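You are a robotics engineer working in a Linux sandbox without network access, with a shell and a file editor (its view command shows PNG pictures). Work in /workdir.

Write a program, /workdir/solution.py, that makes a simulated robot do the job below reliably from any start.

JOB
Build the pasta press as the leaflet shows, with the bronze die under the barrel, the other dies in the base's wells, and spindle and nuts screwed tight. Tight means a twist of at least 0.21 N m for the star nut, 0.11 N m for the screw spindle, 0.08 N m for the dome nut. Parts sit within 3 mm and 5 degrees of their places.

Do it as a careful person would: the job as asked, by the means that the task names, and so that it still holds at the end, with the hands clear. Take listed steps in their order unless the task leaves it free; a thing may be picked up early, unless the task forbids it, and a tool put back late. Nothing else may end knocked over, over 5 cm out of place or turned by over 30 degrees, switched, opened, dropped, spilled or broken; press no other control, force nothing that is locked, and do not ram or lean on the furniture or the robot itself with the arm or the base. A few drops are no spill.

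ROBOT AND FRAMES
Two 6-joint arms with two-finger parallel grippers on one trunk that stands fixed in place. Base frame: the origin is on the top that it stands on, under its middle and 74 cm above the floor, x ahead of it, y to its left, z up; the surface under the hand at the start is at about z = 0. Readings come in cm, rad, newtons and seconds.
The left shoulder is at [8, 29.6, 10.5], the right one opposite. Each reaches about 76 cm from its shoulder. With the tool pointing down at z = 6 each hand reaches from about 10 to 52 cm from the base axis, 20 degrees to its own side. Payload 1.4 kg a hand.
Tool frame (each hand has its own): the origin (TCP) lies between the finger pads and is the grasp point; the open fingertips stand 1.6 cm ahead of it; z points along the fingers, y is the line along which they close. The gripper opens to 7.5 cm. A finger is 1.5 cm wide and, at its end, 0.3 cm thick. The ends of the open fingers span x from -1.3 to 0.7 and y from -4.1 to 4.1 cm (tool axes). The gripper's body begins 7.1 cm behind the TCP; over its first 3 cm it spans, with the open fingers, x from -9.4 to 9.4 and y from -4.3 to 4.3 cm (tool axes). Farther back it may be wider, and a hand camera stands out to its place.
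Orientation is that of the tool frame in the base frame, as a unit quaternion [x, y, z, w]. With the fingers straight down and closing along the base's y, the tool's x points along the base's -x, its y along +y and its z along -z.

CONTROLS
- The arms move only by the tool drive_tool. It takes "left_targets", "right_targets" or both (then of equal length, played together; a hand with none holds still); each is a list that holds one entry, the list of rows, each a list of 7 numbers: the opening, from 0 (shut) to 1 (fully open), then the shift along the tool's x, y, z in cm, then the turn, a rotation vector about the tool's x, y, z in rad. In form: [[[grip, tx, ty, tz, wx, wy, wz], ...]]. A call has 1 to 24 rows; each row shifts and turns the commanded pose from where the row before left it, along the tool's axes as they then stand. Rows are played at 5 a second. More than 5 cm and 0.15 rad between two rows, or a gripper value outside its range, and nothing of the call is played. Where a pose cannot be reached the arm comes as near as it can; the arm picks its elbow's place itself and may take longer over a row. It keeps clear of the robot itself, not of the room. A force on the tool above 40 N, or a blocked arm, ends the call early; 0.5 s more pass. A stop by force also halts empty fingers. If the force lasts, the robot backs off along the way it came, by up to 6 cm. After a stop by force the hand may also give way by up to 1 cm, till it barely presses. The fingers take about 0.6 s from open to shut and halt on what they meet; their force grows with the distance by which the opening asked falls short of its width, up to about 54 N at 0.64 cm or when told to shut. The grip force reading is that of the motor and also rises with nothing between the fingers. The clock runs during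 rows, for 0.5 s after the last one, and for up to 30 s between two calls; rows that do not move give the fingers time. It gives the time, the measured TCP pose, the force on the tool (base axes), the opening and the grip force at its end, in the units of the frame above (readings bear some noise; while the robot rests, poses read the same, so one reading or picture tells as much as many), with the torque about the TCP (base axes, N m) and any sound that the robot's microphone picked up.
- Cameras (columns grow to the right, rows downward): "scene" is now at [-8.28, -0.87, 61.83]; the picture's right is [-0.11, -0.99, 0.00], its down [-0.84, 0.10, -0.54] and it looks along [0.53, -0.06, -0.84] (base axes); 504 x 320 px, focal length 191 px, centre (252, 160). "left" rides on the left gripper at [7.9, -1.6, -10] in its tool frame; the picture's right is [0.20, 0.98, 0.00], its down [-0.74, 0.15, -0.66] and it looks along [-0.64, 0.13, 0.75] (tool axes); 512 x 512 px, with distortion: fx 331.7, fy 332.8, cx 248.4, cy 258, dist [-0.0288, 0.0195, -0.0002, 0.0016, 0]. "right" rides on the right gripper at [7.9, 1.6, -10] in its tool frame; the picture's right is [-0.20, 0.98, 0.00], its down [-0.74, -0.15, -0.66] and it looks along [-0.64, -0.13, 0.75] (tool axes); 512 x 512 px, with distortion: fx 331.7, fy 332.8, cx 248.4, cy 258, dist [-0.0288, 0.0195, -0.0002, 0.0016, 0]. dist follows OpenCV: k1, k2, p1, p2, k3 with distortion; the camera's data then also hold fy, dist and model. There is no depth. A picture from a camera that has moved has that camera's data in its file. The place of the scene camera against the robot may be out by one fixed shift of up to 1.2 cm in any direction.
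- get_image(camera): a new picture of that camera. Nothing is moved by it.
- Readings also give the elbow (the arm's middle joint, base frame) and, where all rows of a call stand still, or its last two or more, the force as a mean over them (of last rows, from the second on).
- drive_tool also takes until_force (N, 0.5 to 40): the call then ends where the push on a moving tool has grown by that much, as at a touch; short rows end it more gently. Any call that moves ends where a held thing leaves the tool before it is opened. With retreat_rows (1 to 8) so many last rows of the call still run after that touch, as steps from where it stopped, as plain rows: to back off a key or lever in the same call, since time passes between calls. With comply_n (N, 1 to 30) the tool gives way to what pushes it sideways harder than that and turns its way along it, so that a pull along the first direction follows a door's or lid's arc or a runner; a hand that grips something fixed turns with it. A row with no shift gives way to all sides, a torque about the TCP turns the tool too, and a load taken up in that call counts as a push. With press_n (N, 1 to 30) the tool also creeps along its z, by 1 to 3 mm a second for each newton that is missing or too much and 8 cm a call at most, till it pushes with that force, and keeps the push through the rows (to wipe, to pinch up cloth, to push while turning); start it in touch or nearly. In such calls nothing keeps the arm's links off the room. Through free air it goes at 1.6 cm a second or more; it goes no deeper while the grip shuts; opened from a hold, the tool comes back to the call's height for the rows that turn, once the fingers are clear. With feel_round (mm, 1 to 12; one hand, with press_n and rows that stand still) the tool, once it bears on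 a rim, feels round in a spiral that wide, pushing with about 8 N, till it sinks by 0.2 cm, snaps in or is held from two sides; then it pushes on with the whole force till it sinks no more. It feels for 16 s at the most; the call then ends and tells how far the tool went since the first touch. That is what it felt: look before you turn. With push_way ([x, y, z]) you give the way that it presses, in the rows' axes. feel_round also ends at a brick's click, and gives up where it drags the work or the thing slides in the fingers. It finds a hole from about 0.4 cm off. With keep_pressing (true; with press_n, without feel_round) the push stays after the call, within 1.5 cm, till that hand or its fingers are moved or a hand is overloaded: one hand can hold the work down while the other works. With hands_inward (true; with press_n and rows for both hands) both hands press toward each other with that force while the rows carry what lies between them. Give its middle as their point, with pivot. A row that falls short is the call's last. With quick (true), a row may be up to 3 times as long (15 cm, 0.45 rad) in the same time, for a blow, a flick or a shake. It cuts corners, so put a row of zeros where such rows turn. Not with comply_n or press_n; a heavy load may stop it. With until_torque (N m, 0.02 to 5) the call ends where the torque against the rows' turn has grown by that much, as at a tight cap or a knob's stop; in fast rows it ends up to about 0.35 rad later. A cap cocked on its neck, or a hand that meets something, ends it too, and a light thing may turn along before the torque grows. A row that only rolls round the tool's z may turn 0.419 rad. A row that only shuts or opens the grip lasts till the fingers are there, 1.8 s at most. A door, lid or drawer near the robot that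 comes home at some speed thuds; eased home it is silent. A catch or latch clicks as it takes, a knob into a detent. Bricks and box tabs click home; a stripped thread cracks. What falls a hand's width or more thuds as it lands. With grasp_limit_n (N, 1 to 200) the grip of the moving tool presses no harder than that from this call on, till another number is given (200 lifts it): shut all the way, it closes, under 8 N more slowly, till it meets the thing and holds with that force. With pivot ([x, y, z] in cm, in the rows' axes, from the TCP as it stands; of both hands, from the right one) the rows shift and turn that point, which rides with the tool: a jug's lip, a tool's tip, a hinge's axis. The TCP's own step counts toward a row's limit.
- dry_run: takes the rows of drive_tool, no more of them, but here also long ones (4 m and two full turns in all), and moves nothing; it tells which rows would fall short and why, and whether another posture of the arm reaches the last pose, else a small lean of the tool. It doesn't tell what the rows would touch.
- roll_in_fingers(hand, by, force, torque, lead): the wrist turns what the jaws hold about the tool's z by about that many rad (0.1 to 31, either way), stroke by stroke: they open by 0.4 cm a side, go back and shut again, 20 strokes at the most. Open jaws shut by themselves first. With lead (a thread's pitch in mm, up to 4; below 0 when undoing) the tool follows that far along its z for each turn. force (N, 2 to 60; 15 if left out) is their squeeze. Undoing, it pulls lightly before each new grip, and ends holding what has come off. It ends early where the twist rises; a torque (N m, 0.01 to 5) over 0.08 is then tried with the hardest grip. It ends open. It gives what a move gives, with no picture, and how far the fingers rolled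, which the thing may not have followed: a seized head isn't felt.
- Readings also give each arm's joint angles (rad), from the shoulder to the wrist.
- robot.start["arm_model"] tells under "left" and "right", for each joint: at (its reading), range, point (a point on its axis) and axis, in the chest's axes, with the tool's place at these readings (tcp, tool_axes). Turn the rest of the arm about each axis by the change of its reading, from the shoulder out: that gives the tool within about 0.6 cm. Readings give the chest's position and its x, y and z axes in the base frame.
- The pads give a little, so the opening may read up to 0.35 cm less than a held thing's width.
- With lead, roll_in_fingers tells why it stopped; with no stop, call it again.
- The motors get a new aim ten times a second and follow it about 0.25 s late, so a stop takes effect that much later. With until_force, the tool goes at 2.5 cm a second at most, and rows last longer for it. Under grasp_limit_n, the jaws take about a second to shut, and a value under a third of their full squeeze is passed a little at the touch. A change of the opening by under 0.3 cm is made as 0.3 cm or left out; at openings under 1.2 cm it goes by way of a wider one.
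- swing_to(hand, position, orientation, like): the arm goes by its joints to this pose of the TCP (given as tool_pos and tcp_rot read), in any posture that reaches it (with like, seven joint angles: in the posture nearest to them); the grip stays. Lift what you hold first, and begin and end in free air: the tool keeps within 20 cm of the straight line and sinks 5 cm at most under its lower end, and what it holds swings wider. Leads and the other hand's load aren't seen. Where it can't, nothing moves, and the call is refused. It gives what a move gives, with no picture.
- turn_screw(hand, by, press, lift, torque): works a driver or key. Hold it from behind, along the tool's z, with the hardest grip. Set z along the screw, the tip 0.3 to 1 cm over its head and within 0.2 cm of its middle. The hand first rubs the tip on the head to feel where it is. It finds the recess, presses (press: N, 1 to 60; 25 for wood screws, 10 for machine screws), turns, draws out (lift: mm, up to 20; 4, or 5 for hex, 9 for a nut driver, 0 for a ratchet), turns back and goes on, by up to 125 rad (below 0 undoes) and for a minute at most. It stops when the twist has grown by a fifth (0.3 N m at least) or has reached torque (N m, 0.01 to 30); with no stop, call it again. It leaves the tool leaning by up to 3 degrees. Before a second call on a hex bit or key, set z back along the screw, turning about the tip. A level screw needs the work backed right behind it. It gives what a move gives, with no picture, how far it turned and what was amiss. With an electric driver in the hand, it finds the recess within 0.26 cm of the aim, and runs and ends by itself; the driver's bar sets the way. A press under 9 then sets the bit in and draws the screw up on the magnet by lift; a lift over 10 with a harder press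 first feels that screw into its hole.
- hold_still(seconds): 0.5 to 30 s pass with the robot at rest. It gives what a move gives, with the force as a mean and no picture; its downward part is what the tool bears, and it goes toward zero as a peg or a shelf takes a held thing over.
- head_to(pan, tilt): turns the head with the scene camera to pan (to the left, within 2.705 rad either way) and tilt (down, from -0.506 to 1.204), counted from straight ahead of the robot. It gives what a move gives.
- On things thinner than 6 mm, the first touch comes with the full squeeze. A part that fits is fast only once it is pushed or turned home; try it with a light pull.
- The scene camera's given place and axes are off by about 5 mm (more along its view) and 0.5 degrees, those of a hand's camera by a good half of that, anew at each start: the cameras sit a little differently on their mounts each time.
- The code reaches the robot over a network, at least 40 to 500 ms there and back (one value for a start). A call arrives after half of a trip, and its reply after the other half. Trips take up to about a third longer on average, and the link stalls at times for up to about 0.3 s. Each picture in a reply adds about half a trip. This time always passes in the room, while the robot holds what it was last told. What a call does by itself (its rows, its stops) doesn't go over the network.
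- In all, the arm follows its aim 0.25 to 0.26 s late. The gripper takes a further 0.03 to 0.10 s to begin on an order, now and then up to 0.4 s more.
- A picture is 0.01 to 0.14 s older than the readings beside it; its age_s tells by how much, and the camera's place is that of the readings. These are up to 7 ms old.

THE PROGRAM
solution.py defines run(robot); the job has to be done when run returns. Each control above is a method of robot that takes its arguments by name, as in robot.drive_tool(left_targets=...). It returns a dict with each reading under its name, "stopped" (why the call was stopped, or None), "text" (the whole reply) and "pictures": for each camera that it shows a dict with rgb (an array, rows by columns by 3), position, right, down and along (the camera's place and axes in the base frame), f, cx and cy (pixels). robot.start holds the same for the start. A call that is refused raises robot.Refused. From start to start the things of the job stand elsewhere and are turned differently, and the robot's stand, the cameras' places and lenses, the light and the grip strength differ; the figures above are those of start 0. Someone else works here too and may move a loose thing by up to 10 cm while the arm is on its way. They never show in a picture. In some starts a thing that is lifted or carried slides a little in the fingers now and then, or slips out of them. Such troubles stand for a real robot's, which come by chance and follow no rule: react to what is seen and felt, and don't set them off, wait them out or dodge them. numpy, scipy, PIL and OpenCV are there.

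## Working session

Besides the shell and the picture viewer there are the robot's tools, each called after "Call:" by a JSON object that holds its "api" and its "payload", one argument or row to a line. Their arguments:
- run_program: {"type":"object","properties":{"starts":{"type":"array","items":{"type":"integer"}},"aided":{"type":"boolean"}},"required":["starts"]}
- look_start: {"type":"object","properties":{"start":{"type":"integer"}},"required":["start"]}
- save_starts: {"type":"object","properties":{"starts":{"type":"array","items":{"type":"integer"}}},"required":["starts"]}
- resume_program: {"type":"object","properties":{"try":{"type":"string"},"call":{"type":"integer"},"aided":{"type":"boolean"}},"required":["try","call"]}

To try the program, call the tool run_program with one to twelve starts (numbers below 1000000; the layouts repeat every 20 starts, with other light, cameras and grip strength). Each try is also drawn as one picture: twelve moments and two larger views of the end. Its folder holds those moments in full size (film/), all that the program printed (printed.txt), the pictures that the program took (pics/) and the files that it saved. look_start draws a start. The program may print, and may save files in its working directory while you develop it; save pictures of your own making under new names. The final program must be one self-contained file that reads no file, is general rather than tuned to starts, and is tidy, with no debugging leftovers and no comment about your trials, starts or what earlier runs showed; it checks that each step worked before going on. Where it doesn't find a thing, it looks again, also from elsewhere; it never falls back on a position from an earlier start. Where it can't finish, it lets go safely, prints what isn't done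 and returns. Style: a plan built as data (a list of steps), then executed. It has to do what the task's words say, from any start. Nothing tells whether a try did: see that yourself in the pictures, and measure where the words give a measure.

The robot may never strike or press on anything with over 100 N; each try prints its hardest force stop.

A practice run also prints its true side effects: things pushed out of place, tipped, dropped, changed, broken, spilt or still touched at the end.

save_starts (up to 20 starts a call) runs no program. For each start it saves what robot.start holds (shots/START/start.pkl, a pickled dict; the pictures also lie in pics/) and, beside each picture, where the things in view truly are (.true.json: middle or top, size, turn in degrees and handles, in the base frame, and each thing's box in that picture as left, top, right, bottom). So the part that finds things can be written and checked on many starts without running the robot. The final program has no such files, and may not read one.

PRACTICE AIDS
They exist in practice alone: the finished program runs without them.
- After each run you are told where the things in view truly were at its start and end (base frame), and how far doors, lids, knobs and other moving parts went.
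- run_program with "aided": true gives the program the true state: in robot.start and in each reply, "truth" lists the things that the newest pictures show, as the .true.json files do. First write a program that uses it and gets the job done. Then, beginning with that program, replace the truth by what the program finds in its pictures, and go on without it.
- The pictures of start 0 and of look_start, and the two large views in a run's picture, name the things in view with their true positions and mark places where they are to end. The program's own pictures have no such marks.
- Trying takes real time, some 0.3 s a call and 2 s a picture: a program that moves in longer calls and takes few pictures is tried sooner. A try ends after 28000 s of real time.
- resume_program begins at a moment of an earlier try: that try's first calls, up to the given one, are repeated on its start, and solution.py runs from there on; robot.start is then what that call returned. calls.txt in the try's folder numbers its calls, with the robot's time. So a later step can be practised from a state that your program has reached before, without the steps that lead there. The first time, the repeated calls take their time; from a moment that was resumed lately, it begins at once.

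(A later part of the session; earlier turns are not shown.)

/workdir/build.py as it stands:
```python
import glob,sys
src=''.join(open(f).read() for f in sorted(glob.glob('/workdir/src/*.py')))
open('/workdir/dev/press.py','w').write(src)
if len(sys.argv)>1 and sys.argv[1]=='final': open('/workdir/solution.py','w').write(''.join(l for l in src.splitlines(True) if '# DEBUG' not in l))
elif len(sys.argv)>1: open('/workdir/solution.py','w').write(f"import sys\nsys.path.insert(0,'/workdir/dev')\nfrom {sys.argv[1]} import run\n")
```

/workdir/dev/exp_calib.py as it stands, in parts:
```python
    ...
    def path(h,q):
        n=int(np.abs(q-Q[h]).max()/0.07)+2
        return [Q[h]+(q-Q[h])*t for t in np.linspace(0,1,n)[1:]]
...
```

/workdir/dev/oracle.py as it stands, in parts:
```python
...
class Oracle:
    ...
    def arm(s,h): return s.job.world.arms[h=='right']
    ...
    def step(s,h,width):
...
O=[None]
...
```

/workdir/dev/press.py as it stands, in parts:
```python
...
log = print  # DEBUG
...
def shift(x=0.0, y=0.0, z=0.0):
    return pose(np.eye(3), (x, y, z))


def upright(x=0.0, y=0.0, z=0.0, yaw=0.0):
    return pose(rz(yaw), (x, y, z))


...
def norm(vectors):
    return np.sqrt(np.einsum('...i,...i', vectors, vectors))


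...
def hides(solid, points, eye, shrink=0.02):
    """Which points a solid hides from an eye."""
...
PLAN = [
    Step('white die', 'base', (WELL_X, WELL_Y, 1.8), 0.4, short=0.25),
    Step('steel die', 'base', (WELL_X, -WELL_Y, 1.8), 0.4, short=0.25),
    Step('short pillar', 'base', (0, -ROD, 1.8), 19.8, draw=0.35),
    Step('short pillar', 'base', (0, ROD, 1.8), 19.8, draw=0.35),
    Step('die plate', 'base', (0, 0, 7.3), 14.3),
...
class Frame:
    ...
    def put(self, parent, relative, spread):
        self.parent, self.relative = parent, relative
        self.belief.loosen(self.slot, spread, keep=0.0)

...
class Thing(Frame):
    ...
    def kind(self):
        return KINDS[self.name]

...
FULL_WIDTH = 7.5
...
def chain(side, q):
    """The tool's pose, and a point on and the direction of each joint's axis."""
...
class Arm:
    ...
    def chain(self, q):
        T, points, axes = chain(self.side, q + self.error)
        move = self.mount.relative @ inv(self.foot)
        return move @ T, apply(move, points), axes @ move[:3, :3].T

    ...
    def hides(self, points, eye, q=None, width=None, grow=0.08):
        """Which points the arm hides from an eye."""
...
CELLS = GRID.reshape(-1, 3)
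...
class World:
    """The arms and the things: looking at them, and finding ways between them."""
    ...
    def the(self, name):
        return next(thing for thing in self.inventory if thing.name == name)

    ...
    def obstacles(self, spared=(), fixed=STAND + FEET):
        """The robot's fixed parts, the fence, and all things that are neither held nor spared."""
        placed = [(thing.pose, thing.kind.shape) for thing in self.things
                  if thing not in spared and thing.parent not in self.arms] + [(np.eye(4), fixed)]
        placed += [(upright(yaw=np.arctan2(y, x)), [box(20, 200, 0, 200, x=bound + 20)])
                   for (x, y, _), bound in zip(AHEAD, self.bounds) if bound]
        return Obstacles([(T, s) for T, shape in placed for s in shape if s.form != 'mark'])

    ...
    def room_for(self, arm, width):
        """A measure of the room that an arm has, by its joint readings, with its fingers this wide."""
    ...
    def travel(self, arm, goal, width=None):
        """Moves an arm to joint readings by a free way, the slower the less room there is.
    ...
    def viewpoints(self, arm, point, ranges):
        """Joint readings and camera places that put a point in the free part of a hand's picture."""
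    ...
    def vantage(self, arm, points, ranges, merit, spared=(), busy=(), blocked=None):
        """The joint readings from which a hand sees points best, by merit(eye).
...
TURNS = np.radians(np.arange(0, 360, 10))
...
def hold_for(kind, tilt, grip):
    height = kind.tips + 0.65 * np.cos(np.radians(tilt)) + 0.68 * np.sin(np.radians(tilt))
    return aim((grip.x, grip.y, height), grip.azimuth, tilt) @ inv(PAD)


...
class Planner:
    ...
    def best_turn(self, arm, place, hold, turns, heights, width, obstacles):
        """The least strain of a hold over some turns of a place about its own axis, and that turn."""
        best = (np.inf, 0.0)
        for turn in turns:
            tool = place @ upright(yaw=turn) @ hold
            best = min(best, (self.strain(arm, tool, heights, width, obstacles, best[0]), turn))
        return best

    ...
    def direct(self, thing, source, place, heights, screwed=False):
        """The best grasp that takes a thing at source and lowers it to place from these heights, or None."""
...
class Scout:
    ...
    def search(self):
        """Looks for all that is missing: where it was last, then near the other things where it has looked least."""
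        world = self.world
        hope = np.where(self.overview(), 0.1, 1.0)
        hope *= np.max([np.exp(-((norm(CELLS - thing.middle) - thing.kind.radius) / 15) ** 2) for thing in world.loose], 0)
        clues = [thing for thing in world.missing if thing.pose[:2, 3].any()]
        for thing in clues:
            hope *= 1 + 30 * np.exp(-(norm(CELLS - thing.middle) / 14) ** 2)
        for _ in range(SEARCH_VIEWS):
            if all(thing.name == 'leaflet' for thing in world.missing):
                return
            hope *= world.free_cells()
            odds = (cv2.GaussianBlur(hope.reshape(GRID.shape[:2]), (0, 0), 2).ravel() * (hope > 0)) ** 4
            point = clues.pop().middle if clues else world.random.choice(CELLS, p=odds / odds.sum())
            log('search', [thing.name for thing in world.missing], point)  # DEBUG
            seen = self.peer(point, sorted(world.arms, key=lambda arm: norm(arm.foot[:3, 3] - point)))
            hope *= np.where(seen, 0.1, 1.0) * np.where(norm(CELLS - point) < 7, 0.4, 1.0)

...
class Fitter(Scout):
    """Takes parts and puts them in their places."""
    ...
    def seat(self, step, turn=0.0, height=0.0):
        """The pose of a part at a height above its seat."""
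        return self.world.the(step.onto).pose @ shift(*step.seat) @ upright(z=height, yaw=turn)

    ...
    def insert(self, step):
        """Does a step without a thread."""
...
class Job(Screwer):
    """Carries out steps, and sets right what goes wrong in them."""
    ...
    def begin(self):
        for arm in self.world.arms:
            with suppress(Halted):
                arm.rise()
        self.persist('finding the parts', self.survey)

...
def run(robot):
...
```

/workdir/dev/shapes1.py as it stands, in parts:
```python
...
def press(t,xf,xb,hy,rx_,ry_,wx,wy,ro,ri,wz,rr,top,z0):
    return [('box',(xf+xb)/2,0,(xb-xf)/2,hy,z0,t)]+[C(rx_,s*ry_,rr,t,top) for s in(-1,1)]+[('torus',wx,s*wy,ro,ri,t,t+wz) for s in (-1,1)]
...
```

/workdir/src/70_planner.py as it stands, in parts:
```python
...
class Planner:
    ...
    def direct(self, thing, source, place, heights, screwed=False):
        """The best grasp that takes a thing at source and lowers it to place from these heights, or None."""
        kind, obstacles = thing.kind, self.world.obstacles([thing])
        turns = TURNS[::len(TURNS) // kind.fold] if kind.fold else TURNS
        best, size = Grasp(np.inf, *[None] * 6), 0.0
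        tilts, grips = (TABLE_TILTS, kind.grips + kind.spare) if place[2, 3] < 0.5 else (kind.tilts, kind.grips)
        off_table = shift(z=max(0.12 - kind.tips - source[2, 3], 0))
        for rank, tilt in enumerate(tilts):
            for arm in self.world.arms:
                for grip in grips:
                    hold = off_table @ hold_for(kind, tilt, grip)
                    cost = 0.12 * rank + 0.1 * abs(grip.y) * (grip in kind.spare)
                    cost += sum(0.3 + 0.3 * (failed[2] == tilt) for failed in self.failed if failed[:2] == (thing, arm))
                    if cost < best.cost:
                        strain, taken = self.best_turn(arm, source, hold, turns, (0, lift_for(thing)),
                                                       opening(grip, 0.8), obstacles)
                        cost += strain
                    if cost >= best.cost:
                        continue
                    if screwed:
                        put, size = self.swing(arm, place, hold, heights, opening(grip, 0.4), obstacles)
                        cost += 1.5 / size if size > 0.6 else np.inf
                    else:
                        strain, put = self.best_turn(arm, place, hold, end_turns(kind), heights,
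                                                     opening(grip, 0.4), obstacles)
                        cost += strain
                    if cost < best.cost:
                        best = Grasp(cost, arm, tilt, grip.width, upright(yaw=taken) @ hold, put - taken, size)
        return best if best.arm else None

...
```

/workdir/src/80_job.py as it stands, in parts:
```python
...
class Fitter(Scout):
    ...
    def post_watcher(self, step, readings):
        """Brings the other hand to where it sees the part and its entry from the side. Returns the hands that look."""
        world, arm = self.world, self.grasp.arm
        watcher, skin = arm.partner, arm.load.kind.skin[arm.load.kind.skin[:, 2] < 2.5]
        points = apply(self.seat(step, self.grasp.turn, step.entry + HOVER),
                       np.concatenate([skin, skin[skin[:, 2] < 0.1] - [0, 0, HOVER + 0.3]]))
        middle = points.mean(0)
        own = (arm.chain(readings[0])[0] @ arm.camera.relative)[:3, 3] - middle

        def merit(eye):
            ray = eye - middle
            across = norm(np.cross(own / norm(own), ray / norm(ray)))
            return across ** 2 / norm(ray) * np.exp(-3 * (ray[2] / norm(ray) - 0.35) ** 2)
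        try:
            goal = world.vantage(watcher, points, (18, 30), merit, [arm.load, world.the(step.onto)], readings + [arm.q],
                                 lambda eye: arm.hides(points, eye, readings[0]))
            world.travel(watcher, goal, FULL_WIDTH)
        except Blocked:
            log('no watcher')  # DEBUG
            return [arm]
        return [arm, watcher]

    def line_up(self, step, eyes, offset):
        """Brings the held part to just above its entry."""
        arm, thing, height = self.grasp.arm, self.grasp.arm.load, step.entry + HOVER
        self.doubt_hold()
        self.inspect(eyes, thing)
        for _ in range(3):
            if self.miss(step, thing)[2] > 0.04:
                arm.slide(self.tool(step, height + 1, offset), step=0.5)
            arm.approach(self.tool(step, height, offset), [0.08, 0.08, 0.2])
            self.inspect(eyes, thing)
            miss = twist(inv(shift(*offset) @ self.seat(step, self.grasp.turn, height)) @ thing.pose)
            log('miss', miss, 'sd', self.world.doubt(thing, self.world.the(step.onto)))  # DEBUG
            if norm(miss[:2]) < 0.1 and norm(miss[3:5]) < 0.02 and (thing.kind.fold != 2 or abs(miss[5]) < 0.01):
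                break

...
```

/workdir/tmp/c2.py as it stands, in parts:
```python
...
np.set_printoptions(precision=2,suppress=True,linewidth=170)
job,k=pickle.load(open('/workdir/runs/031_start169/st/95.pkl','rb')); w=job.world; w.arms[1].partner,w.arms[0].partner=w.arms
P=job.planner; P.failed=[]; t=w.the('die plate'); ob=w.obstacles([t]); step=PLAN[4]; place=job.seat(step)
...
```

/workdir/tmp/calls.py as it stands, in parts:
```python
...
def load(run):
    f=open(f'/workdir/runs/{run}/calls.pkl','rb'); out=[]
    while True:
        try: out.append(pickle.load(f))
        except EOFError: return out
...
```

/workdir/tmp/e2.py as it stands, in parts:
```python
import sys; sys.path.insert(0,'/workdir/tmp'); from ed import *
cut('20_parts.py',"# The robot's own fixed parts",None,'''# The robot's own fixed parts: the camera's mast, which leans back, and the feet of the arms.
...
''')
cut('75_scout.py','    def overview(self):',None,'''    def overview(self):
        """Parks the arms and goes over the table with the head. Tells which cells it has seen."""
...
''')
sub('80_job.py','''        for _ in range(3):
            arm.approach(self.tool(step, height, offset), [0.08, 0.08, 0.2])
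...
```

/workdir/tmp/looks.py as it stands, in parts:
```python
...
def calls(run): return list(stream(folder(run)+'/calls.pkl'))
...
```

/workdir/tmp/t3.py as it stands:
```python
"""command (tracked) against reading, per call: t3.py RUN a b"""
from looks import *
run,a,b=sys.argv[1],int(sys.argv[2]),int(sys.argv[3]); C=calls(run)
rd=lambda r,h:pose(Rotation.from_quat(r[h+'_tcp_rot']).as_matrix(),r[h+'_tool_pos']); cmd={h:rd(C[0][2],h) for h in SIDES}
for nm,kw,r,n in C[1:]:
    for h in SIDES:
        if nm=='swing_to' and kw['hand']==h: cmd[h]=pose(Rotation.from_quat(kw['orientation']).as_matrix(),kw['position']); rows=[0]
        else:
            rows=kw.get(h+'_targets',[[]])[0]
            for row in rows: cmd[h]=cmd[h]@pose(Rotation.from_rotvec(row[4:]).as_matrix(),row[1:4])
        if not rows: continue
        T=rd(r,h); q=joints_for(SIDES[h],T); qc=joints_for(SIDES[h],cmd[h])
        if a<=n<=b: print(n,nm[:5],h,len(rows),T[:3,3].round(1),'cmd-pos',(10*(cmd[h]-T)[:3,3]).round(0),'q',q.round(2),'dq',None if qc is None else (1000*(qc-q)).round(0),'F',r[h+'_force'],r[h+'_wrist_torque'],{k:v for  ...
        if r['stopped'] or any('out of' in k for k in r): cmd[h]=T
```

```bash
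cd /workdir && sed -n 686,760p runs/027_start142/log.txt | grep -v "sight\|option" | cut -c1-200; cat runs/027_start142/printed.txt | tail -20; cd tmp; python3 t3.py 027_start142 339 350 | cut -c1-230; python3 - <<'EOF'
from looks import *
for nm,kw,r,n in calls('027_start142'):
    if n in (342,343,344,345,346,351):
        print(n,nm,[ (t['centre'],t['tilt']) for t in r.get('truth',[]) if t['name']=='steel die'], {k:v for k,v in r.items() if 'sound' in k or 'grip' in k})
EOF
```

```text
 353  819.9    travel left [0.3 1.1 -1.4 mm -0.1 -0.1 -0.5 deg]
 354  819.9    look left base 0.76 d1.9; die plate 0.95 d2.0; crosshead 0.93 d1.9; piston 0.74 d2.1; white die 0.87 d1.8; bronze die 0.82 d1.9
 354  819.9 TRUE steel die [-7.38 -3.65  1.8 ] tilt 0 wanted [-7.5 -3.6  1.8]
 354  819.9 SAVED 2 real 1326 cpu 149
 354  819.9 STEP 2 short pillar
 354  819.9 grasp left 0.39 62.00 False
 356  831.2    travel left [0.6 -0.7 -1.4 mm -0.2 0.3 0.1 deg]
 357  831.2    look left rack 1.00 d1.7; long pillar 0.98 d1.5; long pillar 0.99 d1.7; short pillar 0.91 d1.5
 360  835.1    look left rack 0.87 d0.5; washer 0.80 d0.5; washer 0.68 d0.5; long pillar 0.94 d0.6; long pillar 0.99 d0.5; short pillar 0.90 d0.5
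 361  838.5    approach [ 0.15 -0.03 -0.05]
 362  839.8 gripped 1.89 off [-0.1 0.1 0.2 mm -0.1 -0.3 -0.1 deg]
 365  849.1    travel left [2.4 0.7 -0.7 mm -0.1 1.2 0.4 deg]
 366  854.9    travel right [-2.3 -1.9 0.3 mm 0.3 -0.1 -0.4 deg]
 367  854.9    look left base 0.88 d2.1; leaflet 1.00 d2.2; short pillar 0.96 d1.0
 368  854.9    look right base 0.93 d1.4; short pillar 0.93 d3.9
 369  858.7    approach [ 0.53  0.06 -2.76]
 370  861.3    approach [-1.04 -0.2  -0.56]
 371  863.9    approach [0.65 0.28 0.37]
 372  863.9    look left base 0.91 d0.3; leaflet 1.00 d0.5; short pillar 0.97 d0.4
 373  863.9    look right base 0.92 d0.2; short pillar 0.96 d0.8
 373  863.9 miss [2.5 1.6 0.2 mm 0.1 -0.1 0.3 deg] sd [0.4 0.4 0.3 mm 0.3 0.4 0.9 deg]
 374  867.6    approach [-0.99  0.36  0.12]
 375  870.2    approach [-0.87 -0.17  0.27]
 376  872.9    approach [-0.27  0.11  0.81]
 377  872.9    look left base 0.91 d0.2; leaflet 1.00 d0.4; short pillar 0.97 d0.3
 378  872.9    look right base 0.93 d0.2; short pillar 0.95 d0.4
 378  872.9 miss [2.0 0.9 0.6 mm 0.1 -0.1 0.1 deg] sd [0.4 0.4 0.3 mm 0.3 0.3 0.9 deg]
 379  876.7    approach [ 1.65 -1.03 -0.18]
 380  879.3    approach [-0.49  0.85  0.08]
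 381  881.9    approach [-0.19  0.43  0.04]
 382  881.9    look left base 0.94 d0.2; leaflet 1.00 d0.4; short pillar 0.95 d0.2
 383  881.9    look right base 0.92 d0.2; short pillar 0.98 d0.4
 383  881.9 miss [2.2 0.9 0.2 mm -0.2 -0.4 0.3 deg] sd [0.3 0.4 0.3 mm 0.3 0.3 0.9 deg]
 384  885.2 in 0.92
 385  890.5 wiggled 0.94
 386  890.5    look left base 0.94 d1.5; leaflet 0.75 d1.7; short pillar 0.98 d0.8
 387  890.5    look right base 0.92 d0.4; short pillar 0.83 d1.2
 387  890.5 seen [6.7 -1.6 10.5 mm -0.9 -2.3 0.4 deg]
 388  893.0 lifted 0.91
 389  893.0    look left base 0.93 d1.2; leaflet 1.00 d1.2; short pillar 0.97 d0.9
 390  893.0    look right base 0.92 d0.1; short pillar 0.97 d1.1
 391  896.8    approach [-0.21  0.11  0.53]
 392  896.8    look left base 0.94 d0.2; leaflet 1.00 d0.3; short pillar 0.97 d0.3
 393  896.8    look right base 0.90 d0.2; short pillar 0.98 d0.3
 393  896.8 miss [1.4 0.7 0.1 mm 0.1 -0.0 0.1 deg] sd [0.3 0.4 0.3 mm 0.3 0.4 0.9 deg]
 394  900.5    approach [-0.64 -0.3  -0.43]
 395  900.5    look left base 0.92 d0.1; leaflet 1.00 d0.2; short pillar 0.96 d0.1
 396  900.5    look right base 0.92 d0.2; short pillar 0.95 d0.4
 396  900.5 miss [1.6 0.1 -0.5 mm -0.3 0.1 0.0 deg] sd [0.3 0.3 0.3 mm 0.3 0.3 0.9 deg]
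 397  904.2    approach [0.41 0.66 0.75]
 398  906.8    approach [ 0.12 -0.04 -0.08]
 399  906.8    look left base 0.99 d0.2; leaflet 1.00 d0.3; short pillar 0.98 d0.2
 400  906.8    look right base 0.92 d0.2; short pillar 0.95 d0.4
 400  906.8 miss [2.2 1.1 -0.5 mm 0.1 0.1 0.1 deg] sd [0.3 0.3 0.3 mm 0.2 0.3 0.9 deg]
 401  910.2 in 0.96
 402  915.5 wiggled 0.98
 403  915.5    look left base 0.91 d0.7; leaflet 0.89 d0.7; short pillar 0.97 d0.4
 404  915.5    look right base 0.92 d0.1; short pillar 0.86 d0.2
 404  915.5 seen [7.1 -1.5 9.9 mm -1.0 -2.0 0.1 deg]
 405  918.1 lifted 0.89
 406  918.1    look left base 0.90 d0.6; leaflet 1.00 d0.7; short pillar 0.97 d0.4
 407  918.1    look right base 0.91 d0.1; short pillar 0.97 d0.8
 408  922.1    approach [ 0.14  0.06 -0.32]
 409  922.1    look left base 0.98 d0.1; leaflet 1.00 d0.2; short pillar 0.98 d0.2
 410  922.1    look right base 0.92 d0.1; short pillar 0.96 d0.3
 410  922.1 miss [1.9 1.1 -0.6 mm 0.0 -0.0 0.1 deg] sd [0.3 0.4 0.3 mm 0.3 0.4 1.0 deg]
 411  925.9    approach [ 0.1  -0.7   0.15]
 412  925.9    look left base 0.90 d0.1; leaflet 1.00 d0.2; short pillar 0.95 d0.1
 413  925.9    look right base 0.91 d0.0; short pillar 0.96 d0.1
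 413  925.9 miss [2.4 -0.0 0.0 mm -0.3 0.0 0.1 deg] sd [0.3 0.3 0.3 mm 0.3 0.3 1.0 deg]
 414  929.6    approach [-1.21  0.19  1.13]
 415  932.1    approach [ 0.08 -0.38 -0.55]
 416  932.1    look left base 0.99 d0.1; leaflet 1.00 d0.2; short pillar 0.95 d0.1
 417  932.1    look right base 0.92 d0.0; short pillar 0.96 d0.2
 417  932.1 miss [2.4 0.6 -0.8 mm -0.0 -0.0 0.2 deg] sd [0.3 0.3 0.3 mm 0.2 0.3 1.0 deg]
white die: the white die does not go in
white die: the white die does not go in
steel die: the left arm stopped in row 9 (left hand): the held thing left the tool; the commanded pose is now the measured one
crosshead: the right arm fell short
crosshead: the right arm fell short
crosshead: the right arm fell short
crosshead: the right arm fell short
enough at 10
real 2793 cpu 208
339 drive left 2 [39.5 42.4  2. ] cmd-pos [-1. -0. -8.] q [-0.34  0.12  2.17  0.34  1.65  0.2 ] dq [ -3.  19.   9. -17.  -9. -10.] F [-1.8, -1.9, 5.3] [-0.09, 0.07, 0.02] {}  []
340 drive left 8 [39.2 42.   6.5] cmd-pos [ 7.  2. 16.] q [-0.34  0.06  2.03  0.56  1.65  0.2 ] dq [ -1. -28. -22.  -1.  -5.  -4.] F [0.1, 0.4, -5.7] [0.04, -0.04, 0.01] {}  []
341 drive right 21 [ 21.9 -41.7  26.3] cmd-pos [-5. -3.  3.] q [-0.7  -0.59  1.77  1.26  1.46 -0.14] dq [-19.   5. -18.  18.   5. -18.] F [1.9, 1.6, -2.7] [0.0, -0.13, 0.02] {}  []
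342 drive left 14 [21.7 41.8 25.7] cmd-pos [ 0. -1.  9.] q [-0.71 -0.57  1.76  1.29  1.46 -0.14] dq [-12. -19. -13.  -7. -22. -16.] F [2.5, -1.1, -6.3] [0.11, -0.09, 0.11] {}  []
343 drive left 24 [24.5  4.4 18.9] cmd-pos [ 4. -6.  2.] q [ 0.9  -0.35  2.02  0.7   1.53  0.18] dq [ 10.   1.  10. -44.  16. -12.] F [0.6, 1.0, 1.4] [0.04, 0.13, 0.01] {}  []
344 drive left 9 [22.4  4.4  6.5] cmd-pos [ -1.  -0. -11.] q [ 1.02 -0.15  2.24  0.54  1.67  0.28] dq [  9.  21.  27. -39.  15.  16.] F [-0.1, 0.1, 0.5] [-0.02, 0.0, -0.03] {} STOP []
345 drive left 2 [22.4  4.4  6.5] cmd-pos [ 0. -1.  2.] q [ 1.01 -0.15  2.24  0.54  1.67  0.28] dq [ 1. -1. -4.  1.  0. -1.] F [-0.9, 1.2, -0.4] [-0.03, 0.02, -0.03] {}  []
346 drive left 2 [22.4  4.4  6.5] cmd-pos [ 1. -1.  2.] q [ 1.02 -0.15  2.24  0.54  1.67  0.28] dq [ 0. -2. -4.  1.  0.  0.] F [-0.5, 1.2, -0.9] [-0.02, -0.03, -0.01] {}  []
347 drive left 1 [22.4  4.4  6.5] cmd-pos [ 1. -1.  2.] q [ 1.02 -0.15  2.24  0.54  1.67  0.28] dq [ 0. -2. -4.  0.  0.  0.] F [-0.5, 1.3, -0.7] [-0.04, 0.0, -0.03] {}  []
348 swing left 1 [22.4  4.4  6.5] cmd-pos [ 0. -1.  2.] q [ 1.01 -0.15  2.24  0.54  1.67  0.28] dq [ 2. -2. -3.  1.  1. -0.] F [-1.2, 1.8, -0.5] [-0.07, -0.04, -0.04] {}  []
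349 drive left 24 [30.4 33.  25.8] cmd-pos [-4.  2.  1.] q [-0.17 -0.59  1.89  0.99  1.47 -0.11] dq [-18.   7. -18.  31. -17. -14.] F [-1.4, -1.9, -4.9] [-0.03, -0.09, 0.06] {}  []
350 drive left 8 [22. 42. 26.] cmd-pos [-1. -1.  3.] q [-0.71 -0.58  1.77  1.26  1.45 -0.15] dq [ -8.   6. -18.  18. -14. -11.] F [0.0, -3.0, -5.5] [0.07, -0.03, 0.1] {}  []
342 drive_tool [([21.9, 42.2, 24.2], 8)] {'left_grip_width': 4.64, 'left_grip_force': 59.7, 'right_grip_width': 7.5, 'right_grip_force': 0.1}
343 drive_tool [([25.1, 3.9, 17.3], 15)] {'left_grip_width': 4.62, 'left_grip_force': 59.2, 'right_grip_width': 7.5, 'right_grip_force': 0.2}
344 drive_tool [([23.0, 4.3, 2.5], 0)] {'left_grip_width': 0.0, 'left_grip_force': 41.2, 'right_grip_width': 7.5, 'right_grip_force': 0.0}
345 drive_tool [([23.0, 4.3, 2.5], 0)] {'left_grip_width': 0.0, 'left_grip_force': 41.0, 'right_grip_width': 7.5, 'right_grip_force': 0.0}
346 drive_tool [([23.0, 4.3, 2.5], 0)] {'left_grip_width': 5.63, 'left_grip_force': 0.1, 'right_grip_width': 7.5, 'right_grip_force': 0.0}
351 get_image [([23.0, 4.3, 2.5], 0)] {}
```

```bash
sleep 560; cd /workdir; cat tmp/w/e32a.txt tmp/w/e32b.txt | sed 's/np.float64//g' | cut -c1-400
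```

```text
0 sim 1663 (gripped 204) calls 813 pics 205 cpu 108 ['5:  4.8', 'r114', 'r114', 'r114', 'r108'] {} [(0.38), (0.38), (0.32), (0.52)]
2 sim 1772 (gripped 202) calls 868 pics 219 cpu 116 ['4: staged 0.1', '5:  5.1', '10: staged 2.0', 'l108', '14: staged 1.9', 'l114', 'l114', 'l108'] {} [(0.38), (0.37), (0.33), (0.52)]
4 sim 1638 (gripped 201) calls 812 pics 207 cpu 66 ['5:  5.3', 'l108', 'l114', 'l114', 'l108'] {} [(0.37), (0.35), (0.33), (0.52)]
6 sim 1681 (gripped 198) calls 835 pics 216 cpu 61 ['s', '5:  5.0', 'r120', '14: staged 4.9', 'l114', 'l120', '17: staged 0.1', 'l108'] {} [(0.38), (0.36), (0.33), (0.34)]
8 sim 1766 (gripped 201) calls 874 pics 220 cpu 80 ['s', 's', 's', 's', 's', 's', 's', '0: no watcher', '3: staged 0.3', '5:  4.9', '10: staged 2.3', 'l108', 'l108', 'l108', 'l102'] {} [(0.37), (0.41), (0.37), (0.35)]
10 sim 1699 (gripped 199) calls 840 pics 215 cpu 56 ['3: staged 0.3', '5:  5.3', 'l108', 'l120', 'l108', '16: staged 0.0', 'l108'] {} [(0.36), (0.37), (0.33), (0.35)]
12 sim 1726 (gripped 202) calls 844 pics 217 cpu 80 ['s', 's', 's', 's', 's', 's', 's', 's', 's', '0: no watcher', '3: staged 0.5', '5:  5.0', 'l108', 'l114', 'l114', 'l108'] {} [(0.35), (0.32), (0.37), (0.52)]
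1 sim 1679 (gripped 203) calls 824 pics 211 cpu 96 ['5:  4.9', 'l108', 'l114', 'l114', '17: staged 0.1', 'l114'] {} [(0.35), (0.39), (0.37), (0.53)]
3 sim 1629 (gripped 200) calls 812 pics 208 cpu 80 ['5:  4.9', 'l108', 'l108', 'l114', 'l108'] {} [(0.36), (0.32), (0.37), (0.52)]
5 sim 1685 (gripped 202) calls 825 pics 204 cpu 83 ['0: no watcher', '5:  5.2', 'l108', 'l108', 'l114', 'l102'] {} [(0.37), (0.4), (0.36), (0.52)]
7 sim 1667 (gripped 202) calls 833 pics 212 cpu 56 ['5:  4.9', 'l108', 'l102', 'l108', '16: staged 0.0', 'l102'] {} [(0.36), (0.37), (0.4), (0.35)]
9 sim 1817 (gripped 209) calls 888 pics 214 cpu 79 ['s', '0: no watcher', '4: no watcher', '5:  4.9', '10: staged 0.6', 'l108', '14: staged 1.0', 'l96', 'l102', '17: staged 1.7', 'l96'] {} [(0.37), (0.37), (0.44), (0.33)]
11 sim 1629 (gripped 201) calls 809 pics 206 cpu 57 ['5:  4.9', 'r108', 'r120', 'r114', 'r108'] {} [(0.36), (0.38), (0.32), (0.52)]
13 sim 1721 (gripped 202) calls 853 pics 218 cpu 62 ['s', 's', '3: staged 0.3', '5:  5.0', 'l108', '14: staged 1.6', 'l114', 'l114', 'l108'] {} [(0.37), (0.35), (0.33), (0.52)]
```

```bash
sleep 200; cd /workdir; cat tmp/w/e32a.txt tmp/w/e32b.txt | sed 's/np.float64//g' | cut -c1-400 | grep "^1[4-9]"; grep -B6 -A3 "no watcher" tmp/w/oracle9.txt tmp/w/oracle5.txt | cut -c1-160; grep "search\|found" tmp/w/oracle18.txt | cut -c1-140 | head -60
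```

```text
14 sim 1670 (gripped 202) calls 827 pics 211 cpu 59 ['5:  4.9', 'l108', 'l114', 'l114', '17: staged 0.1', 'l108'] {} [(0.32), (0.37), (0.38), (0.52)]
16 sim 1680 (gripped 199) calls 831 pics 211 cpu 57 ['3: staged 0.4', '5:  4.9', 'l108', 'l120', 'l108', 'l108'] {} [(0.36), (0.37), (0.33), (0.35)]
18 sim 1811 (gripped 202) calls 885 pics 229 cpu 73 ['s', 's', 's', 's', 's', 's', 's', 's', 's', 's', 's', 's', '5:  4.9', 'l108', '14: the star nut is missing', 's', 's', 's', '14: staged 1.0', 'l108', 'l114', 'l102'] {} [(0.37), (0.4), (0.37), (0.52)]
15 sim 1709 (gripped 203) calls 836 pics 215 cpu 71 ['3: staged 0.4', '5:  4.9', 'l108', '14: staged 0.9', 'l114', 'l114', 'l114'] {} [(0.37), (0.39), (0.35), (0.52)]
17 sim 1733 (gripped 202) calls 855 pics 219 cpu 65 ['4: staged 0.1', '5:  4.9', 'r126', '14: staged 1.0', 'l108', 'l114', '17: staged 5.3', 'l108'] {} [(0.36), (0.36), (0.32), (0.52)]
19 sim 1655 (gripped 201) calls 822 pics 210 cpu 57 ['3: staged 0.5', '5:  5.0', 'r120', 'l120', 'l114', 'l108'] {} [(0.35), (0.33), (0.38), (0.52)]
tmp/w/oracle9.txt-23 64 cpu 6 STEP 0 white die
tmp/w/oracle9.txt-23 64 cpu 6 grasp right 1.3744538436320963 20 False
tmp/w/oracle9.txt-24 70 cpu 6    travel right [-0.    0.01 -0.   -0.   -0.   -0.  ] False
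tmp/w/oracle9.txt-29 76 cpu 6    approach [0.02 0.02 0.03]
tmp/w/oracle9.txt-30 77 cpu 6 gripped 4.75 off [ 0.01  0.    0.   -0.    0.    0.  ]
tmp/w/oracle9.txt-33 87 cpu 7    travel right [ 0.   -0.01 -0.01  0.   -0.   -0.  ] False
tmp/w/oracle9.txt:33 87 cpu 8 no watcher
tmp/w/oracle9.txt-35 90 cpu 8    approach [0.07 0.03 0.05]
tmp/w/oracle9.txt-36 90 cpu 8 miss [ 0.01 -0.01  0.   -0.   -0.   -0.  ] sd [1.5  1.45 0.76 0.05 0.03 0.11]
tmp/w/oracle9.txt-37 92 cpu 8 in 0.0024057549350098295
--
tmp/w/oracle9.txt-123 265 cpu 22 grasp right 0.3648732392066019 45 False
tmp/w/oracle9.txt-125 274 cpu 22    travel right [-0.    0.   -0.01 -0.   -0.   -0.  ] False
tmp/w/oracle9.txt-130 280 cpu 22    approach [-0.07  0.02  0.04]
tmp/w/oracle9.txt-131 281 cpu 22 gripped 1.51 off [ 0.    0.01  0.   -0.   -0.    0.  ]
tmp/w/oracle9.txt-133 289 cpu 22    travel left [-0.01  0.   -0.01 -0.    0.   -0.  ] False
tmp/w/oracle9.txt-135 297 cpu 23    travel right [-0.01 -0.02 -0.01  0.   -0.    0.  ] False
tmp/w/oracle9.txt:135 297 cpu 23 no watcher
tmp/w/oracle9.txt-137 300 cpu 23    approach [-0.01 -0.08  0.18]
tmp/w/oracle9.txt-138 300 cpu 23 miss [-0.   -0.01  0.02  0.    0.   -0.  ] sd [1.36 1.26 0.82 0.04 0.04 0.11]
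tmp/w/oracle9.txt-139 303 cpu 23 in -0.015910415156257685
--
tmp/w/oracle5.txt-24 69 cpu 7 STEP 0 white die
tmp/w/oracle5.txt-24 69 cpu 7 grasp right 1.5772415185525928 20 False
tmp/w/oracle5.txt-25 74 cpu 7    travel right [ 0. -0. -0.  0.  0. -0.] False
tmp/w/oracle5.txt-30 80 cpu 7    approach [ 0.06 -0.01  0.03]
tmp/w/oracle5.txt-31 81 cpu 7 gripped 4.75 off [0. 0. 0. 0. 0. 0.]
tmp/w/oracle5.txt-34 92 cpu 8    travel right [ 0. -0. -0.  0. -0. -0.] False
tmp/w/oracle5.txt:34 92 cpu 20 no watcher
tmp/w/oracle5.txt-36 95 cpu 20    approach [ 0.03  0.02 -0.01]
tmp/w/oracle5.txt-37 95 cpu 20 miss [ 0.  0. -0.  0. -0. -0.] sd [1.43 1.49 0.7  0.05 0.03 0.11]
tmp/w/oracle5.txt-38 97 cpu 20 in 0.006010207435272585
6 17 cpu 0 found leaflet 0.9 [ 49.19 -18.5 ] -0.21852007422888844
6 17 cpu 0 found base 0.9 [32.07 10.92] 0.13962634015954636
6 17 cpu 0 found rack 0.9 [46.12 33.12] -0.11464915874472359
6 17 cpu 0 found die plate 0.9 [20.3 -9.2] 0.12217304763960307
6 17 cpu 0 found crosshead 0.9 [29.7 29.7] 0.3490658503988659
6 17 cpu 0 found wheel 0.9 [ 35.1 -33.7] 0.05235987755982989
6 17 cpu 0 found barrel 0.9 [ 39.4 -22.2] 0.06981317007977318
6 17 cpu 0 found piston 0.9 [ 15.  -24.4] -0.06981317007977318
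6 17 cpu 1 found white die 0.9 [ 33.  -13.5] -0.43633231299858244
6 17 cpu 1 found steel die 0.9 [41.  49.9] -0.5410520681182421
6 17 cpu 1 found bronze die 0.9 [36.2 -4.9] 0.08726646259971647
6 17 cpu 1 found star nut 0.9 [31.5 42.4] -0.17453292519943295
6 17 cpu 1 found dome nut 0.9 [ 23.67 -23.7 ] -0.6532026925649135
25 68 cpu 5 search ['star nut'] [18. 46.  0.]
27 71 cpu 5 search ['star nut'] [ 38. -34.   0.]
30 79 cpu 6 search ['star nut'] [54. 44.  0.]
32 83 cpu 6 search ['star nut'] [42.  8.  0.]
34 88 cpu 7 search ['star nut'] [ 46. -24.   0.]
36 92 cpu 8 search ['star nut'] [52. 30.  0.]
38 95 cpu 9 search ['star nut'] [ 16. -36.   0.]
41 107 cpu 10 search ['star nut'] [26. 60.  0.]
44 115 cpu 11 search ['star nut'] [ 40. -18.   0.]
46 119 cpu 12 search ['star nut'] [ 40. -28.   0.]
49 127 cpu 12 search ['star nut'] [14. 32.  0.]
52 137 cpu 14 search ['star nut'] [40. 60.  0.]
498 1000 cpu 55 search ['star nut'] [42. 10.  0.]
500 1006 cpu 56 search ['star nut'] [46. 20.  0.]
502 1008 cpu 56 search ['star nut'] [18. 50.  0.]
505 1016 cpu 57 found star nut 0.9 [ 6.99 45.55] 0.13962634015954636
```

```bash
cd /workdir && cat > tmp/c3.py <<'EOF'
import sys; sys.path.insert(0,'/workdir/dev')
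import oracle as o, press
from press import *
class Enough(Exception): pass
_v=World.vantage; _t=World.travel; _p=Fitter.post_watcher; on=[False]
def vant(w,arm,points,ranges,*a,**k):
    try: q=_v(w,arm,points,ranges,*a,**k)
    except Blocked as e:
        if on[0]: print('   vantage fails',len(list(w.viewpoints(arm,points.mean(0),ranges))))
        raise
    if on[0]:
        eye=(arm.chain(q)[0]@arm.camera.relative)[:3,3]; ray=eye-points.mean(0)
        print('   vantage',arm.name,q,'ray',ray,'room',w.room_for(arm,7.5)(q),'room now',w.room_for(arm,7.5)(arm.q))
    return q
def trav(w,arm,goal,width=None):
    try: return _t(w,arm,goal,width)
    except Blocked as e:
        if on[0]: print('   travel fails',arm.q,goal,arm.partner.q)
        raise
def post(j,step,r):
    on[0]=True; print(step.part,j.grasp.arm.name)
    try: return _p(j,step,r)
    finally: on[0]=False
World.vantage=vant; World.travel=trav; Fitter.post_watcher=post
_do=Job.do
def do(j,step):
    if o.O[0].k>=int(sys.argv[2]): raise Enough
    _do(j,step)
Job.do=do
press.log=lambda *a:None
for n in eval(sys.argv[1]):
    print('==',n); s=o.O[0]=o.Oracle(n)
    try: run(s)
    except Enough: pass
EOF
(python3 tmp/c3.py "[9]" 4 > tmp/w/c3a.txt 2>&1 &) ; python3 tmp/c3.py "[5,8,12]" 1; sleep 5; cat tmp/w/c3a.txt
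```

```text
== 5
white die right
   vantage left [ 2.04 -0.26  2.42  1.32  2.52  1.56] ray [-23.34   7.89   3.25] room 2.314821243286133 room now 3.9973831176757812
   travel fails [-0.71 -0.58  1.77  1.26  1.45 -0.15] [ 2.04 -0.26  2.42  1.32  2.52  1.56] [ 1.19  0.51  1.42  0.87  1.43 -0.36]
steel die left
   vantage right [ 0.97 -0.61  2.49  0.48  1.33 -0.23] ray [ -8.75 -22.94   8.2 ] room 2.5319955546168873 room now 3.9977188110351562
== 8
white die right
   vantage left [ 1.55 -0.26  2.22  1.45  2.3   1.66] ray [-22.88  -6.08   8.17] room 2.217359605537648 room now 4.0
   travel fails [-0.95  0.35  1.48  1.4   1.82 -1.22] [ 1.55 -0.26  2.22  1.45  2.3   1.66] [ 1.19  0.94  0.69  1.18  1.42 -0.41]
steel die left
   vantage right [ 1.4  -0.31  2.36  0.28  1.89  0.23] ray [-16.19 -20.48   7.23] room 3.7770236264779213 room now 3.9977807998657227
== 12
white die right
   vantage left [ 1.8  -0.45  2.24  1.41  2.28  1.1 ] ray [-24.15   8.01  11.38] room 2.1241400254259486 room now 2.6951146125793457
   travel fails [-1.08  0.06  1.82  1.05  1.49 -1.65] [ 1.8  -0.45  2.24  1.41  2.28  1.1 ] [ 1.18  0.6   1.28  0.91  1.46 -0.27]
steel die left
   vantage right [ 0.89 -0.5   2.57  0.21  1.19 -0.3 ] ray [ -6.7  -22.72   5.13] room 2.0066799926407373 room now 3.9991044998168945
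== 9
white die right
   vantage fails 719
steel die left
   vantage right [ 0.61  0.35  1.61  1.26  0.68 -1.76] ray [ 17.02 -23.3    6.85] room 2.3638851642608643 room now 3.9972448348999023
short pillar left
   vantage right [ 0.85 -0.23  1.56  1.02  1.18 -0.36] ray [ -6.55 -22.14   6.41] room 2.1189353305259746 room now 2.3368074893951416
short pillar left
   vantage right [ 0.96  0.09  1.41  0.72  1.16 -0.02] ray [ -7.24 -21.84   4.26] room 2.580652496864514 room now 4.0
die plate right
   vantage fails 102
```

```bash
cd /workdir && python3 - <<'EOF'
import sys,re
sys.path.insert(0,'/workdir/tmp'); from ed import *
cut('80_job.py',"""        try:
            goal = world.vantage(watcher""","    def line_up(",'''        for ranges in ((18, 30), (27, 42), (15, 42)):
            with suppress(Blocked):
                world.travel(watcher, world.vantage(watcher, points, ranges, merit, [arm.load, world.the(step.onto)], readings,
                                                    lambda eye: arm.hides(points, eye, readings[0])), FULL_WIDTH)
                return [arm, watcher]
        log('no watcher')  # DEBUG
        return [arm]

''')
EOF
python3 build.py; (python3 tmp/c3.py "[9]" 4 > tmp/w/c3a.txt 2>&1 &) ; python3 tmp/c3.py "[5,8,12]" 0; sleep 15; cat tmp/w/c3a.txt
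```

```text
== 5
white die right
   vantage left [ 2.04 -0.26  2.42  1.32  2.52  1.56] ray [-23.34   7.89   3.25] room 2.314821243286133 room now 3.9973831176757812
   travel fails [-0.71 -0.58  1.77  1.26  1.45 -0.15] [ 2.04 -0.26  2.42  1.32  2.52  1.56] [ 1.19  0.51  1.42  0.87  1.43 -0.36]
   vantage left [ 2.   -0.38  2.26  1.45  2.35  1.76] ray [-26.43   4.74   8.77] room 2.002100944519043 room now 3.9973831176757812
== 8
white die right
   vantage left [ 1.55 -0.26  2.22  1.45  2.3   1.66] ray [-22.88  -6.08   8.17] room 2.217359605537648 room now 4.0
   travel fails [-0.95  0.35  1.48  1.4   1.82 -1.22] [ 1.55 -0.26  2.22  1.45  2.3   1.66] [ 1.19  0.94  0.69  1.18  1.42 -0.41]
   vantage fails 38
   vantage fails 617
== 12
white die right
   vantage left [ 1.8  -0.45  2.24  1.41  2.28  1.1 ] ray [-24.15   8.01  11.38] room 2.1241400254259486 room now 2.6951146125793457
   travel fails [-1.08  0.06  1.82  1.05  1.49 -1.65] [ 1.8  -0.45  2.24  1.41  2.28  1.1 ] [ 1.18  0.6   1.28  0.91  1.46 -0.27]
   vantage left [ 1.65 -0.63  2.28  1.33  2.21  1.33] ray [-24.34   4.4   12.25] room 2.589137682967482 room now 2.6951146125793457
   travel fails [-1.08  0.06  1.82  1.05  1.49 -1.65] [ 1.65 -0.63  2.28  1.33  2.21  1.33] [ 1.18  0.6   1.28  0.91  1.46 -0.27]
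   vantage left [ 1.82 -0.54  2.4   1.31  2.39  1.63] ray [-24.44   2.99   7.34] room 2.3624666832557 room now 2.6951146125793457
== 9
white die right
   vantage fails 719
   vantage fails 5
   vantage fails 522
steel die left
   vantage right [ 0.89 -0.49  2.71 -0.02  1.   -1.09] ray [  5.51 -26.41   3.48] room 2.951686693662933 room now 3.9974870681762695
short pillar left
   vantage right [ 0.5  -0.39  2.01  0.63  0.68  0.89] ray [-12.21 -19.66   9.92] room 3.59408813971154 room now 2.880941152572632
short pillar left
   vantage right [ 1.01  0.1   1.32  0.84  1.28 -0.23] ray [ -6.45 -22.94   5.25] room 2.7079904710323652 room now 4.0
die plate right
   vantage fails 98
   vantage fails 1
   vantage fails 89
```

```bash
cd /workdir && grep -c "no watcher" runs/0[23]*/log.txt | grep -v ":0"; for f in $(grep -l "no watcher" runs/02[7-9]*/log.txt runs/03*/log.txt); do grep -v "approach\|travel\|option\|sight\|slack" $f | grep -A16 "no watcher" | cut -c1-170 | head -40; done
```

```text
runs/027_start142/log.txt:1
  57  219.9 no watcher
  58  219.9    look right base 0.73 d1.6; crosshead 0.93 d1.7; white die 0.76 d1.4
  62  236.1    look right base 0.72 d0.7; crosshead 0.96 d0.7; white die 0.74 d0.3
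  62  236.1 miss [0.3 -2.4 -1.3 mm -0.1 -0.4 -0.3 deg] sd [0.4 0.7 0.5 mm 0.3 0.4 0.9 deg]
  66  244.9    look right base 0.71 d0.2; crosshead 0.94 d0.2; white die 0.76 d0.2
  66  244.9 miss [-1.4 -1.0 -0.5 mm -0.1 0.2 0.2 deg] sd [0.4 0.6 0.4 mm 0.3 0.3 0.9 deg]
  70  253.5    look right base 0.71 d0.4; crosshead 0.94 d0.4; white die 0.77 d0.2
  70  253.5 miss [-1.2 -1.1 -1.5 mm 0.2 0.1 -0.1 deg] sd [0.3 0.6 0.4 mm 0.2 0.3 0.9 deg]
  71  256.0 in 0.35
  72  256.0    look right base 0.68 d0.5; crosshead 0.94 d0.4; white die 0.76 d1.0
  72  256.0 seen [-0.3 -0.7 2.4 mm 3.0 -0.9 -0.4 deg]
  73  258.3 lifted 0.67
  74  258.3    look right base 0.71 d0.9; crosshead 0.93 d0.9; white die 0.78 d0.6
  78  266.8    look right base 0.73 d0.4; crosshead 0.96 d0.5; white die 0.76 d0.3
  78  266.8 miss [0.8 0.4 0.3 mm 0.2 -0.3 -0.1 deg] sd [0.3 0.7 0.4 mm 0.3 0.3 0.9 deg]
  79  269.4 in 0.34
  80  269.4    look right base 0.68 d0.5; crosshead 0.95 d0.5; white die 0.77 d1.0
```

```bash
cd /workdir && python3 - <<'EOF'
import sys,re
sys.path.insert(0,'/workdir/tmp'); from ed import *
sub('80_job.py',"((18, 30), (27, 42), (15, 42))","((18, 30), (22, 42))")
sub('75_scout.py',
"""        hope *= np.max([np.exp(-((norm(CELLS - thing.middle) - thing.kind.radius) / 15) ** 2) for thing in world.loose], 0)
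""",
"""        hope *= np.max([np.exp(-((norm(CELLS - thing.middle) - thing.kind.radius) / 24) ** 2) for thing in world.loose], 0)
        hope *= np.max([np.exp(-(norm(CELLS - arm.foot[:3, 3]) / 45) ** 2) for arm in world.arms], 0)
""")
EOF
python3 build.py; cat > tmp/c4.py <<'EOF'
import sys; sys.path.insert(0,'/workdir/dev')
import oracle as o, press
from press import *
for n in eval(sys.argv[1]):
    s=o.O[0]=o.Oracle(n); out=[]
    press.log=lambda *a:out.append((a[1],a[2][:2])) if a[0]=='search' else None
    j=Job(s); j.begin(); print(n,len(out),[t.name for t in j.world.missing],[tuple(p.astype(int).tolist()) for _,p in out],flush=True)
EOF
(python3 tmp/c4.py "[6,8,9]" > tmp/w/c3a.txt 2>&1 &) ; python3 tmp/c4.py "[12,13,18]"; sleep 5; cat tmp/w/c3a.txt; python3 - <<'EOF'
import pickle
for n in (6,8,9,12,13,18): print(n,[(k,T[:2,3].round(1).tolist()) for k,T in pickle.load(open(f'/workdir/dev/layouts/full{n}.pkl','rb')) if k in('star nut','dome nut')])
EOF
```

```text
12 4 [] [(14, -48), (38, -28), (22, -36), (12, 48)]
13 1 [] [(12, 40)]
18 1 [] [(2, 52)]
6 2 [] [(10, -44), (12, 48)]
8 3 [] [(12, -38), (2, 54), (14, 44)]
9 1 [] [(0, 44)]
6 [('star nut', [11.2, 42.1]), ('star nut', [26.1, 53.9]), ('dome nut', [27.7, -34.1])]
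8 [('star nut', [7.0, 45.6]), ('dome nut', [19.9, -15.9]), ('star nut', [15.5, 60.4])]
9 [('star nut', [14.1, 48.4]), ('star nut', [7.1, 44.9]), ('dome nut', [16.7, -31.0])]
12 [('star nut', [21.5, 33.2]), ('dome nut', [21.1, -32.7]), ('star nut', [11.9, 53.7])]
13 [('star nut', [31.8, 47.5]), ('star nut', [14.4, 37.2]), ('dome nut', [20.1, -32.2])]
18 [('star nut', [31.5, 42.4]), ('dome nut', [23.7, -23.7]), ('star nut', [7.0, 45.5])]
```

```bash
cd /workdir && (nice python3 dev/oracle.py "[1]" "{4:('drop',25),6:('drop',25),10:('drop',25),13:('drop',20),16:('drop',25),17:('drop',10)}" > tmp/w/c3a.txt 2>&1 &) ; cat > tmp/c5.py <<'EOF'
import sys,pickle,time; sys.path.insert(0,'/workdir/dev')
import press
from press import *
np.set_printoptions(precision=2,suppress=True,linewidth=170)
job,k=pickle.load(open('/workdir/runs/031_start169/st/95.pkl','rb')); w=job.world; w.arms[1].partner,w.arms[0].partner=w.arms
P=job.planner; P.failed=[]; t=w.the('washer'); t.put(None,upright(22,-1),np.zeros(6)); ob=w.obstacles([t]); step=PLAN[11]; place=job.seat(step)
kind=t.kind; off=shift(z=max(0.12-kind.tips,0))
for tilt in kind.tilts:
    hold=off@hold_for(kind,tilt,kind.grips[0]); arm=w.arms[1]
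    print(tilt,P.best_turn(arm,t.pose,hold,TURNS,(0,5),4,ob),P.best_turn(arm,place,hold,TURNS,step.heights,3.2,ob))
print(P.direct(t,t.pose,place,step.heights))
EOF
python3 tmp/c5.py; grep -A12 "^[0-9]* [0-9]* cpu [0-9]* STEP 11" tmp/w/oracle4.txt | head -5; sleep 100; cat tmp/w/c3a.txt | cut -c1-600
```

```text
35 (inf, 0.0) (np.float64(0.13660638316076887), np.float64(1.2217304763960306))
40 (inf, 0.0) (np.float64(0.12013443335996529), np.float64(1.2217304763960306))
30 (inf, 0.0) (np.float64(0.23279261086421943), np.float64(1.2217304763960306))
45 (inf, 0.0) (np.float64(0.11768162092587475), np.float64(1.2217304763960306))
None
314 613 cpu 45 STEP 11 washer
314 613 cpu 45 grasp left 2.483143322709105 35 False
316 622 cpu 45    travel left [ 0. -0. -0.  0. -0. -0.] False
321 628 cpu 46    approach [ 0.02 -0.02 -0.04]
322 629 cpu 46 gripped 2.35 off [ 0. -0.  0.  0. -0.  0.]
1 sim 1877 (gripped 203) calls 929 pics 229 cpu 68 ['4: the left arm the held thing left the tool', '5:  4.9', '6: the left arm the held thing left the tool', '10: the right arm the held thing left the tool', '13: the left arm the held thing left the tool', 'l108', 'l114', 'l114', '16: the right arm the held thing left the tool', '17: staged 0.1', '17: the right arm the held thing left the tool', '17: staged 0.6', 'l114'] {} [np.float64(0.35), np.float64(0.39), np.float64(0.37), np.float64(0.53)]
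```

```bash
cd /workdir && python3 - <<'EOF'
import sys,re
sys.path.insert(0,'/workdir/tmp'); from ed import *
sub('70_planner.py',"max(0.12 - kind.tips","max(0.15 - kind.tips")
EOF
python3 build.py; python3 tmp/c5.py | cut -c1-200; (nice python3 dev/oracle.py "[4]" "{0:('drop',12),2:('drop',14),4:('drop',25),6:('drop',25),8:('drop',3),10:('drop',25),11:('drop',20),13:('drop',20),16:('drop',25),17:('drop',10)}" > tmp/w/c3a.txt 2>&1 &) ; python3 dev/oracle.py "[9]" "{0:('move',None),2:('move',None),4:('move',None),5:('move',None),6:('move',None),7:('move',None),10:('move',None),13:('move',None),16:('move',None),17:('move',None)}" | cut -c1-1200; sleep 20; cat tmp/w/c3a.txt | cut -c1-1000
```

```text
35 (inf, 0.0) (np.float64(0.13660638316076887), np.float64(1.2217304763960306))
40 (inf, 0.0) (np.float64(0.12013443335996529), np.float64(1.2217304763960306))
30 (inf, 0.0) (np.float64(0.23279261086421943), np.float64(1.2217304763960306))
45 (inf, 0.0) (np.float64(0.11768162092587475), np.float64(1.2217304763960306))
Grasp(cost=np.float64(0.1710746457762105), arm=<press.Arm object at 0x7f3c934cd310>, tilt=35, width=2.4, hold=array([[-0.41, -0.87,  0.29, -0.26],
       [-0.71,  0.5 ,  0.5 , -0.45],
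       [-0.57,  0.  , -0.82,  1.81],
       [ 0.  ,  0.  ,  0.  ,  1.  ]]), turn=np.float64(0.17453292519943298), swing=0.0)
9 sim 1950 (gripped 209) calls 938 pics 235 cpu 92 ['s', '0: the white die is not where it should be', '2: the short pillar is not where it should be', 's', '4: the die plate is not where it should be', '4: no watcher', '5:  4.9', '5: the bronze die is not where it should be', '5:  5.2', '6: the barrel is not where it should be', '7: the piston is not where it should be', '10: staged 0.7', '10: the crosshead is not where it should be', '10: staged 3.2', '13: the star nut is not where it should be', 'l108', '14: staged 1.0', 'l96', 'l102', '16: the wheel is not where it should be', '17: staged 1.7', '17: the dome nut is not where it should be', 'l96'] {} [np.float64(0.36), np.float64(0.37), np.float64(0.44), np.float64(0.33)]
4 sim 2005 (gripped 202) calls 1010 pics 242 cpu 79 ['0: the left arm the held thing left the tool', '2: the left arm the held thing left the tool', '3: staged 0.4', '4: the left arm the held thing left the tool', '5:  5.3', '6: the left arm the held thing left the tool', '8: the left arm the held thing left the tool', '10: the right arm the held thing left the tool', '11: the left arm the held thing left the tool', 's', '13: the left arm the held thing left the tool', 'l108', 'l114', 'l114', '16: the right arm the held thing left the tool', '17: the left arm the held thing left the tool', 'l108'] {} [np.float64(0.38), np.float64(0.37), np.float64(0.33), np.float64(0.52)]
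```

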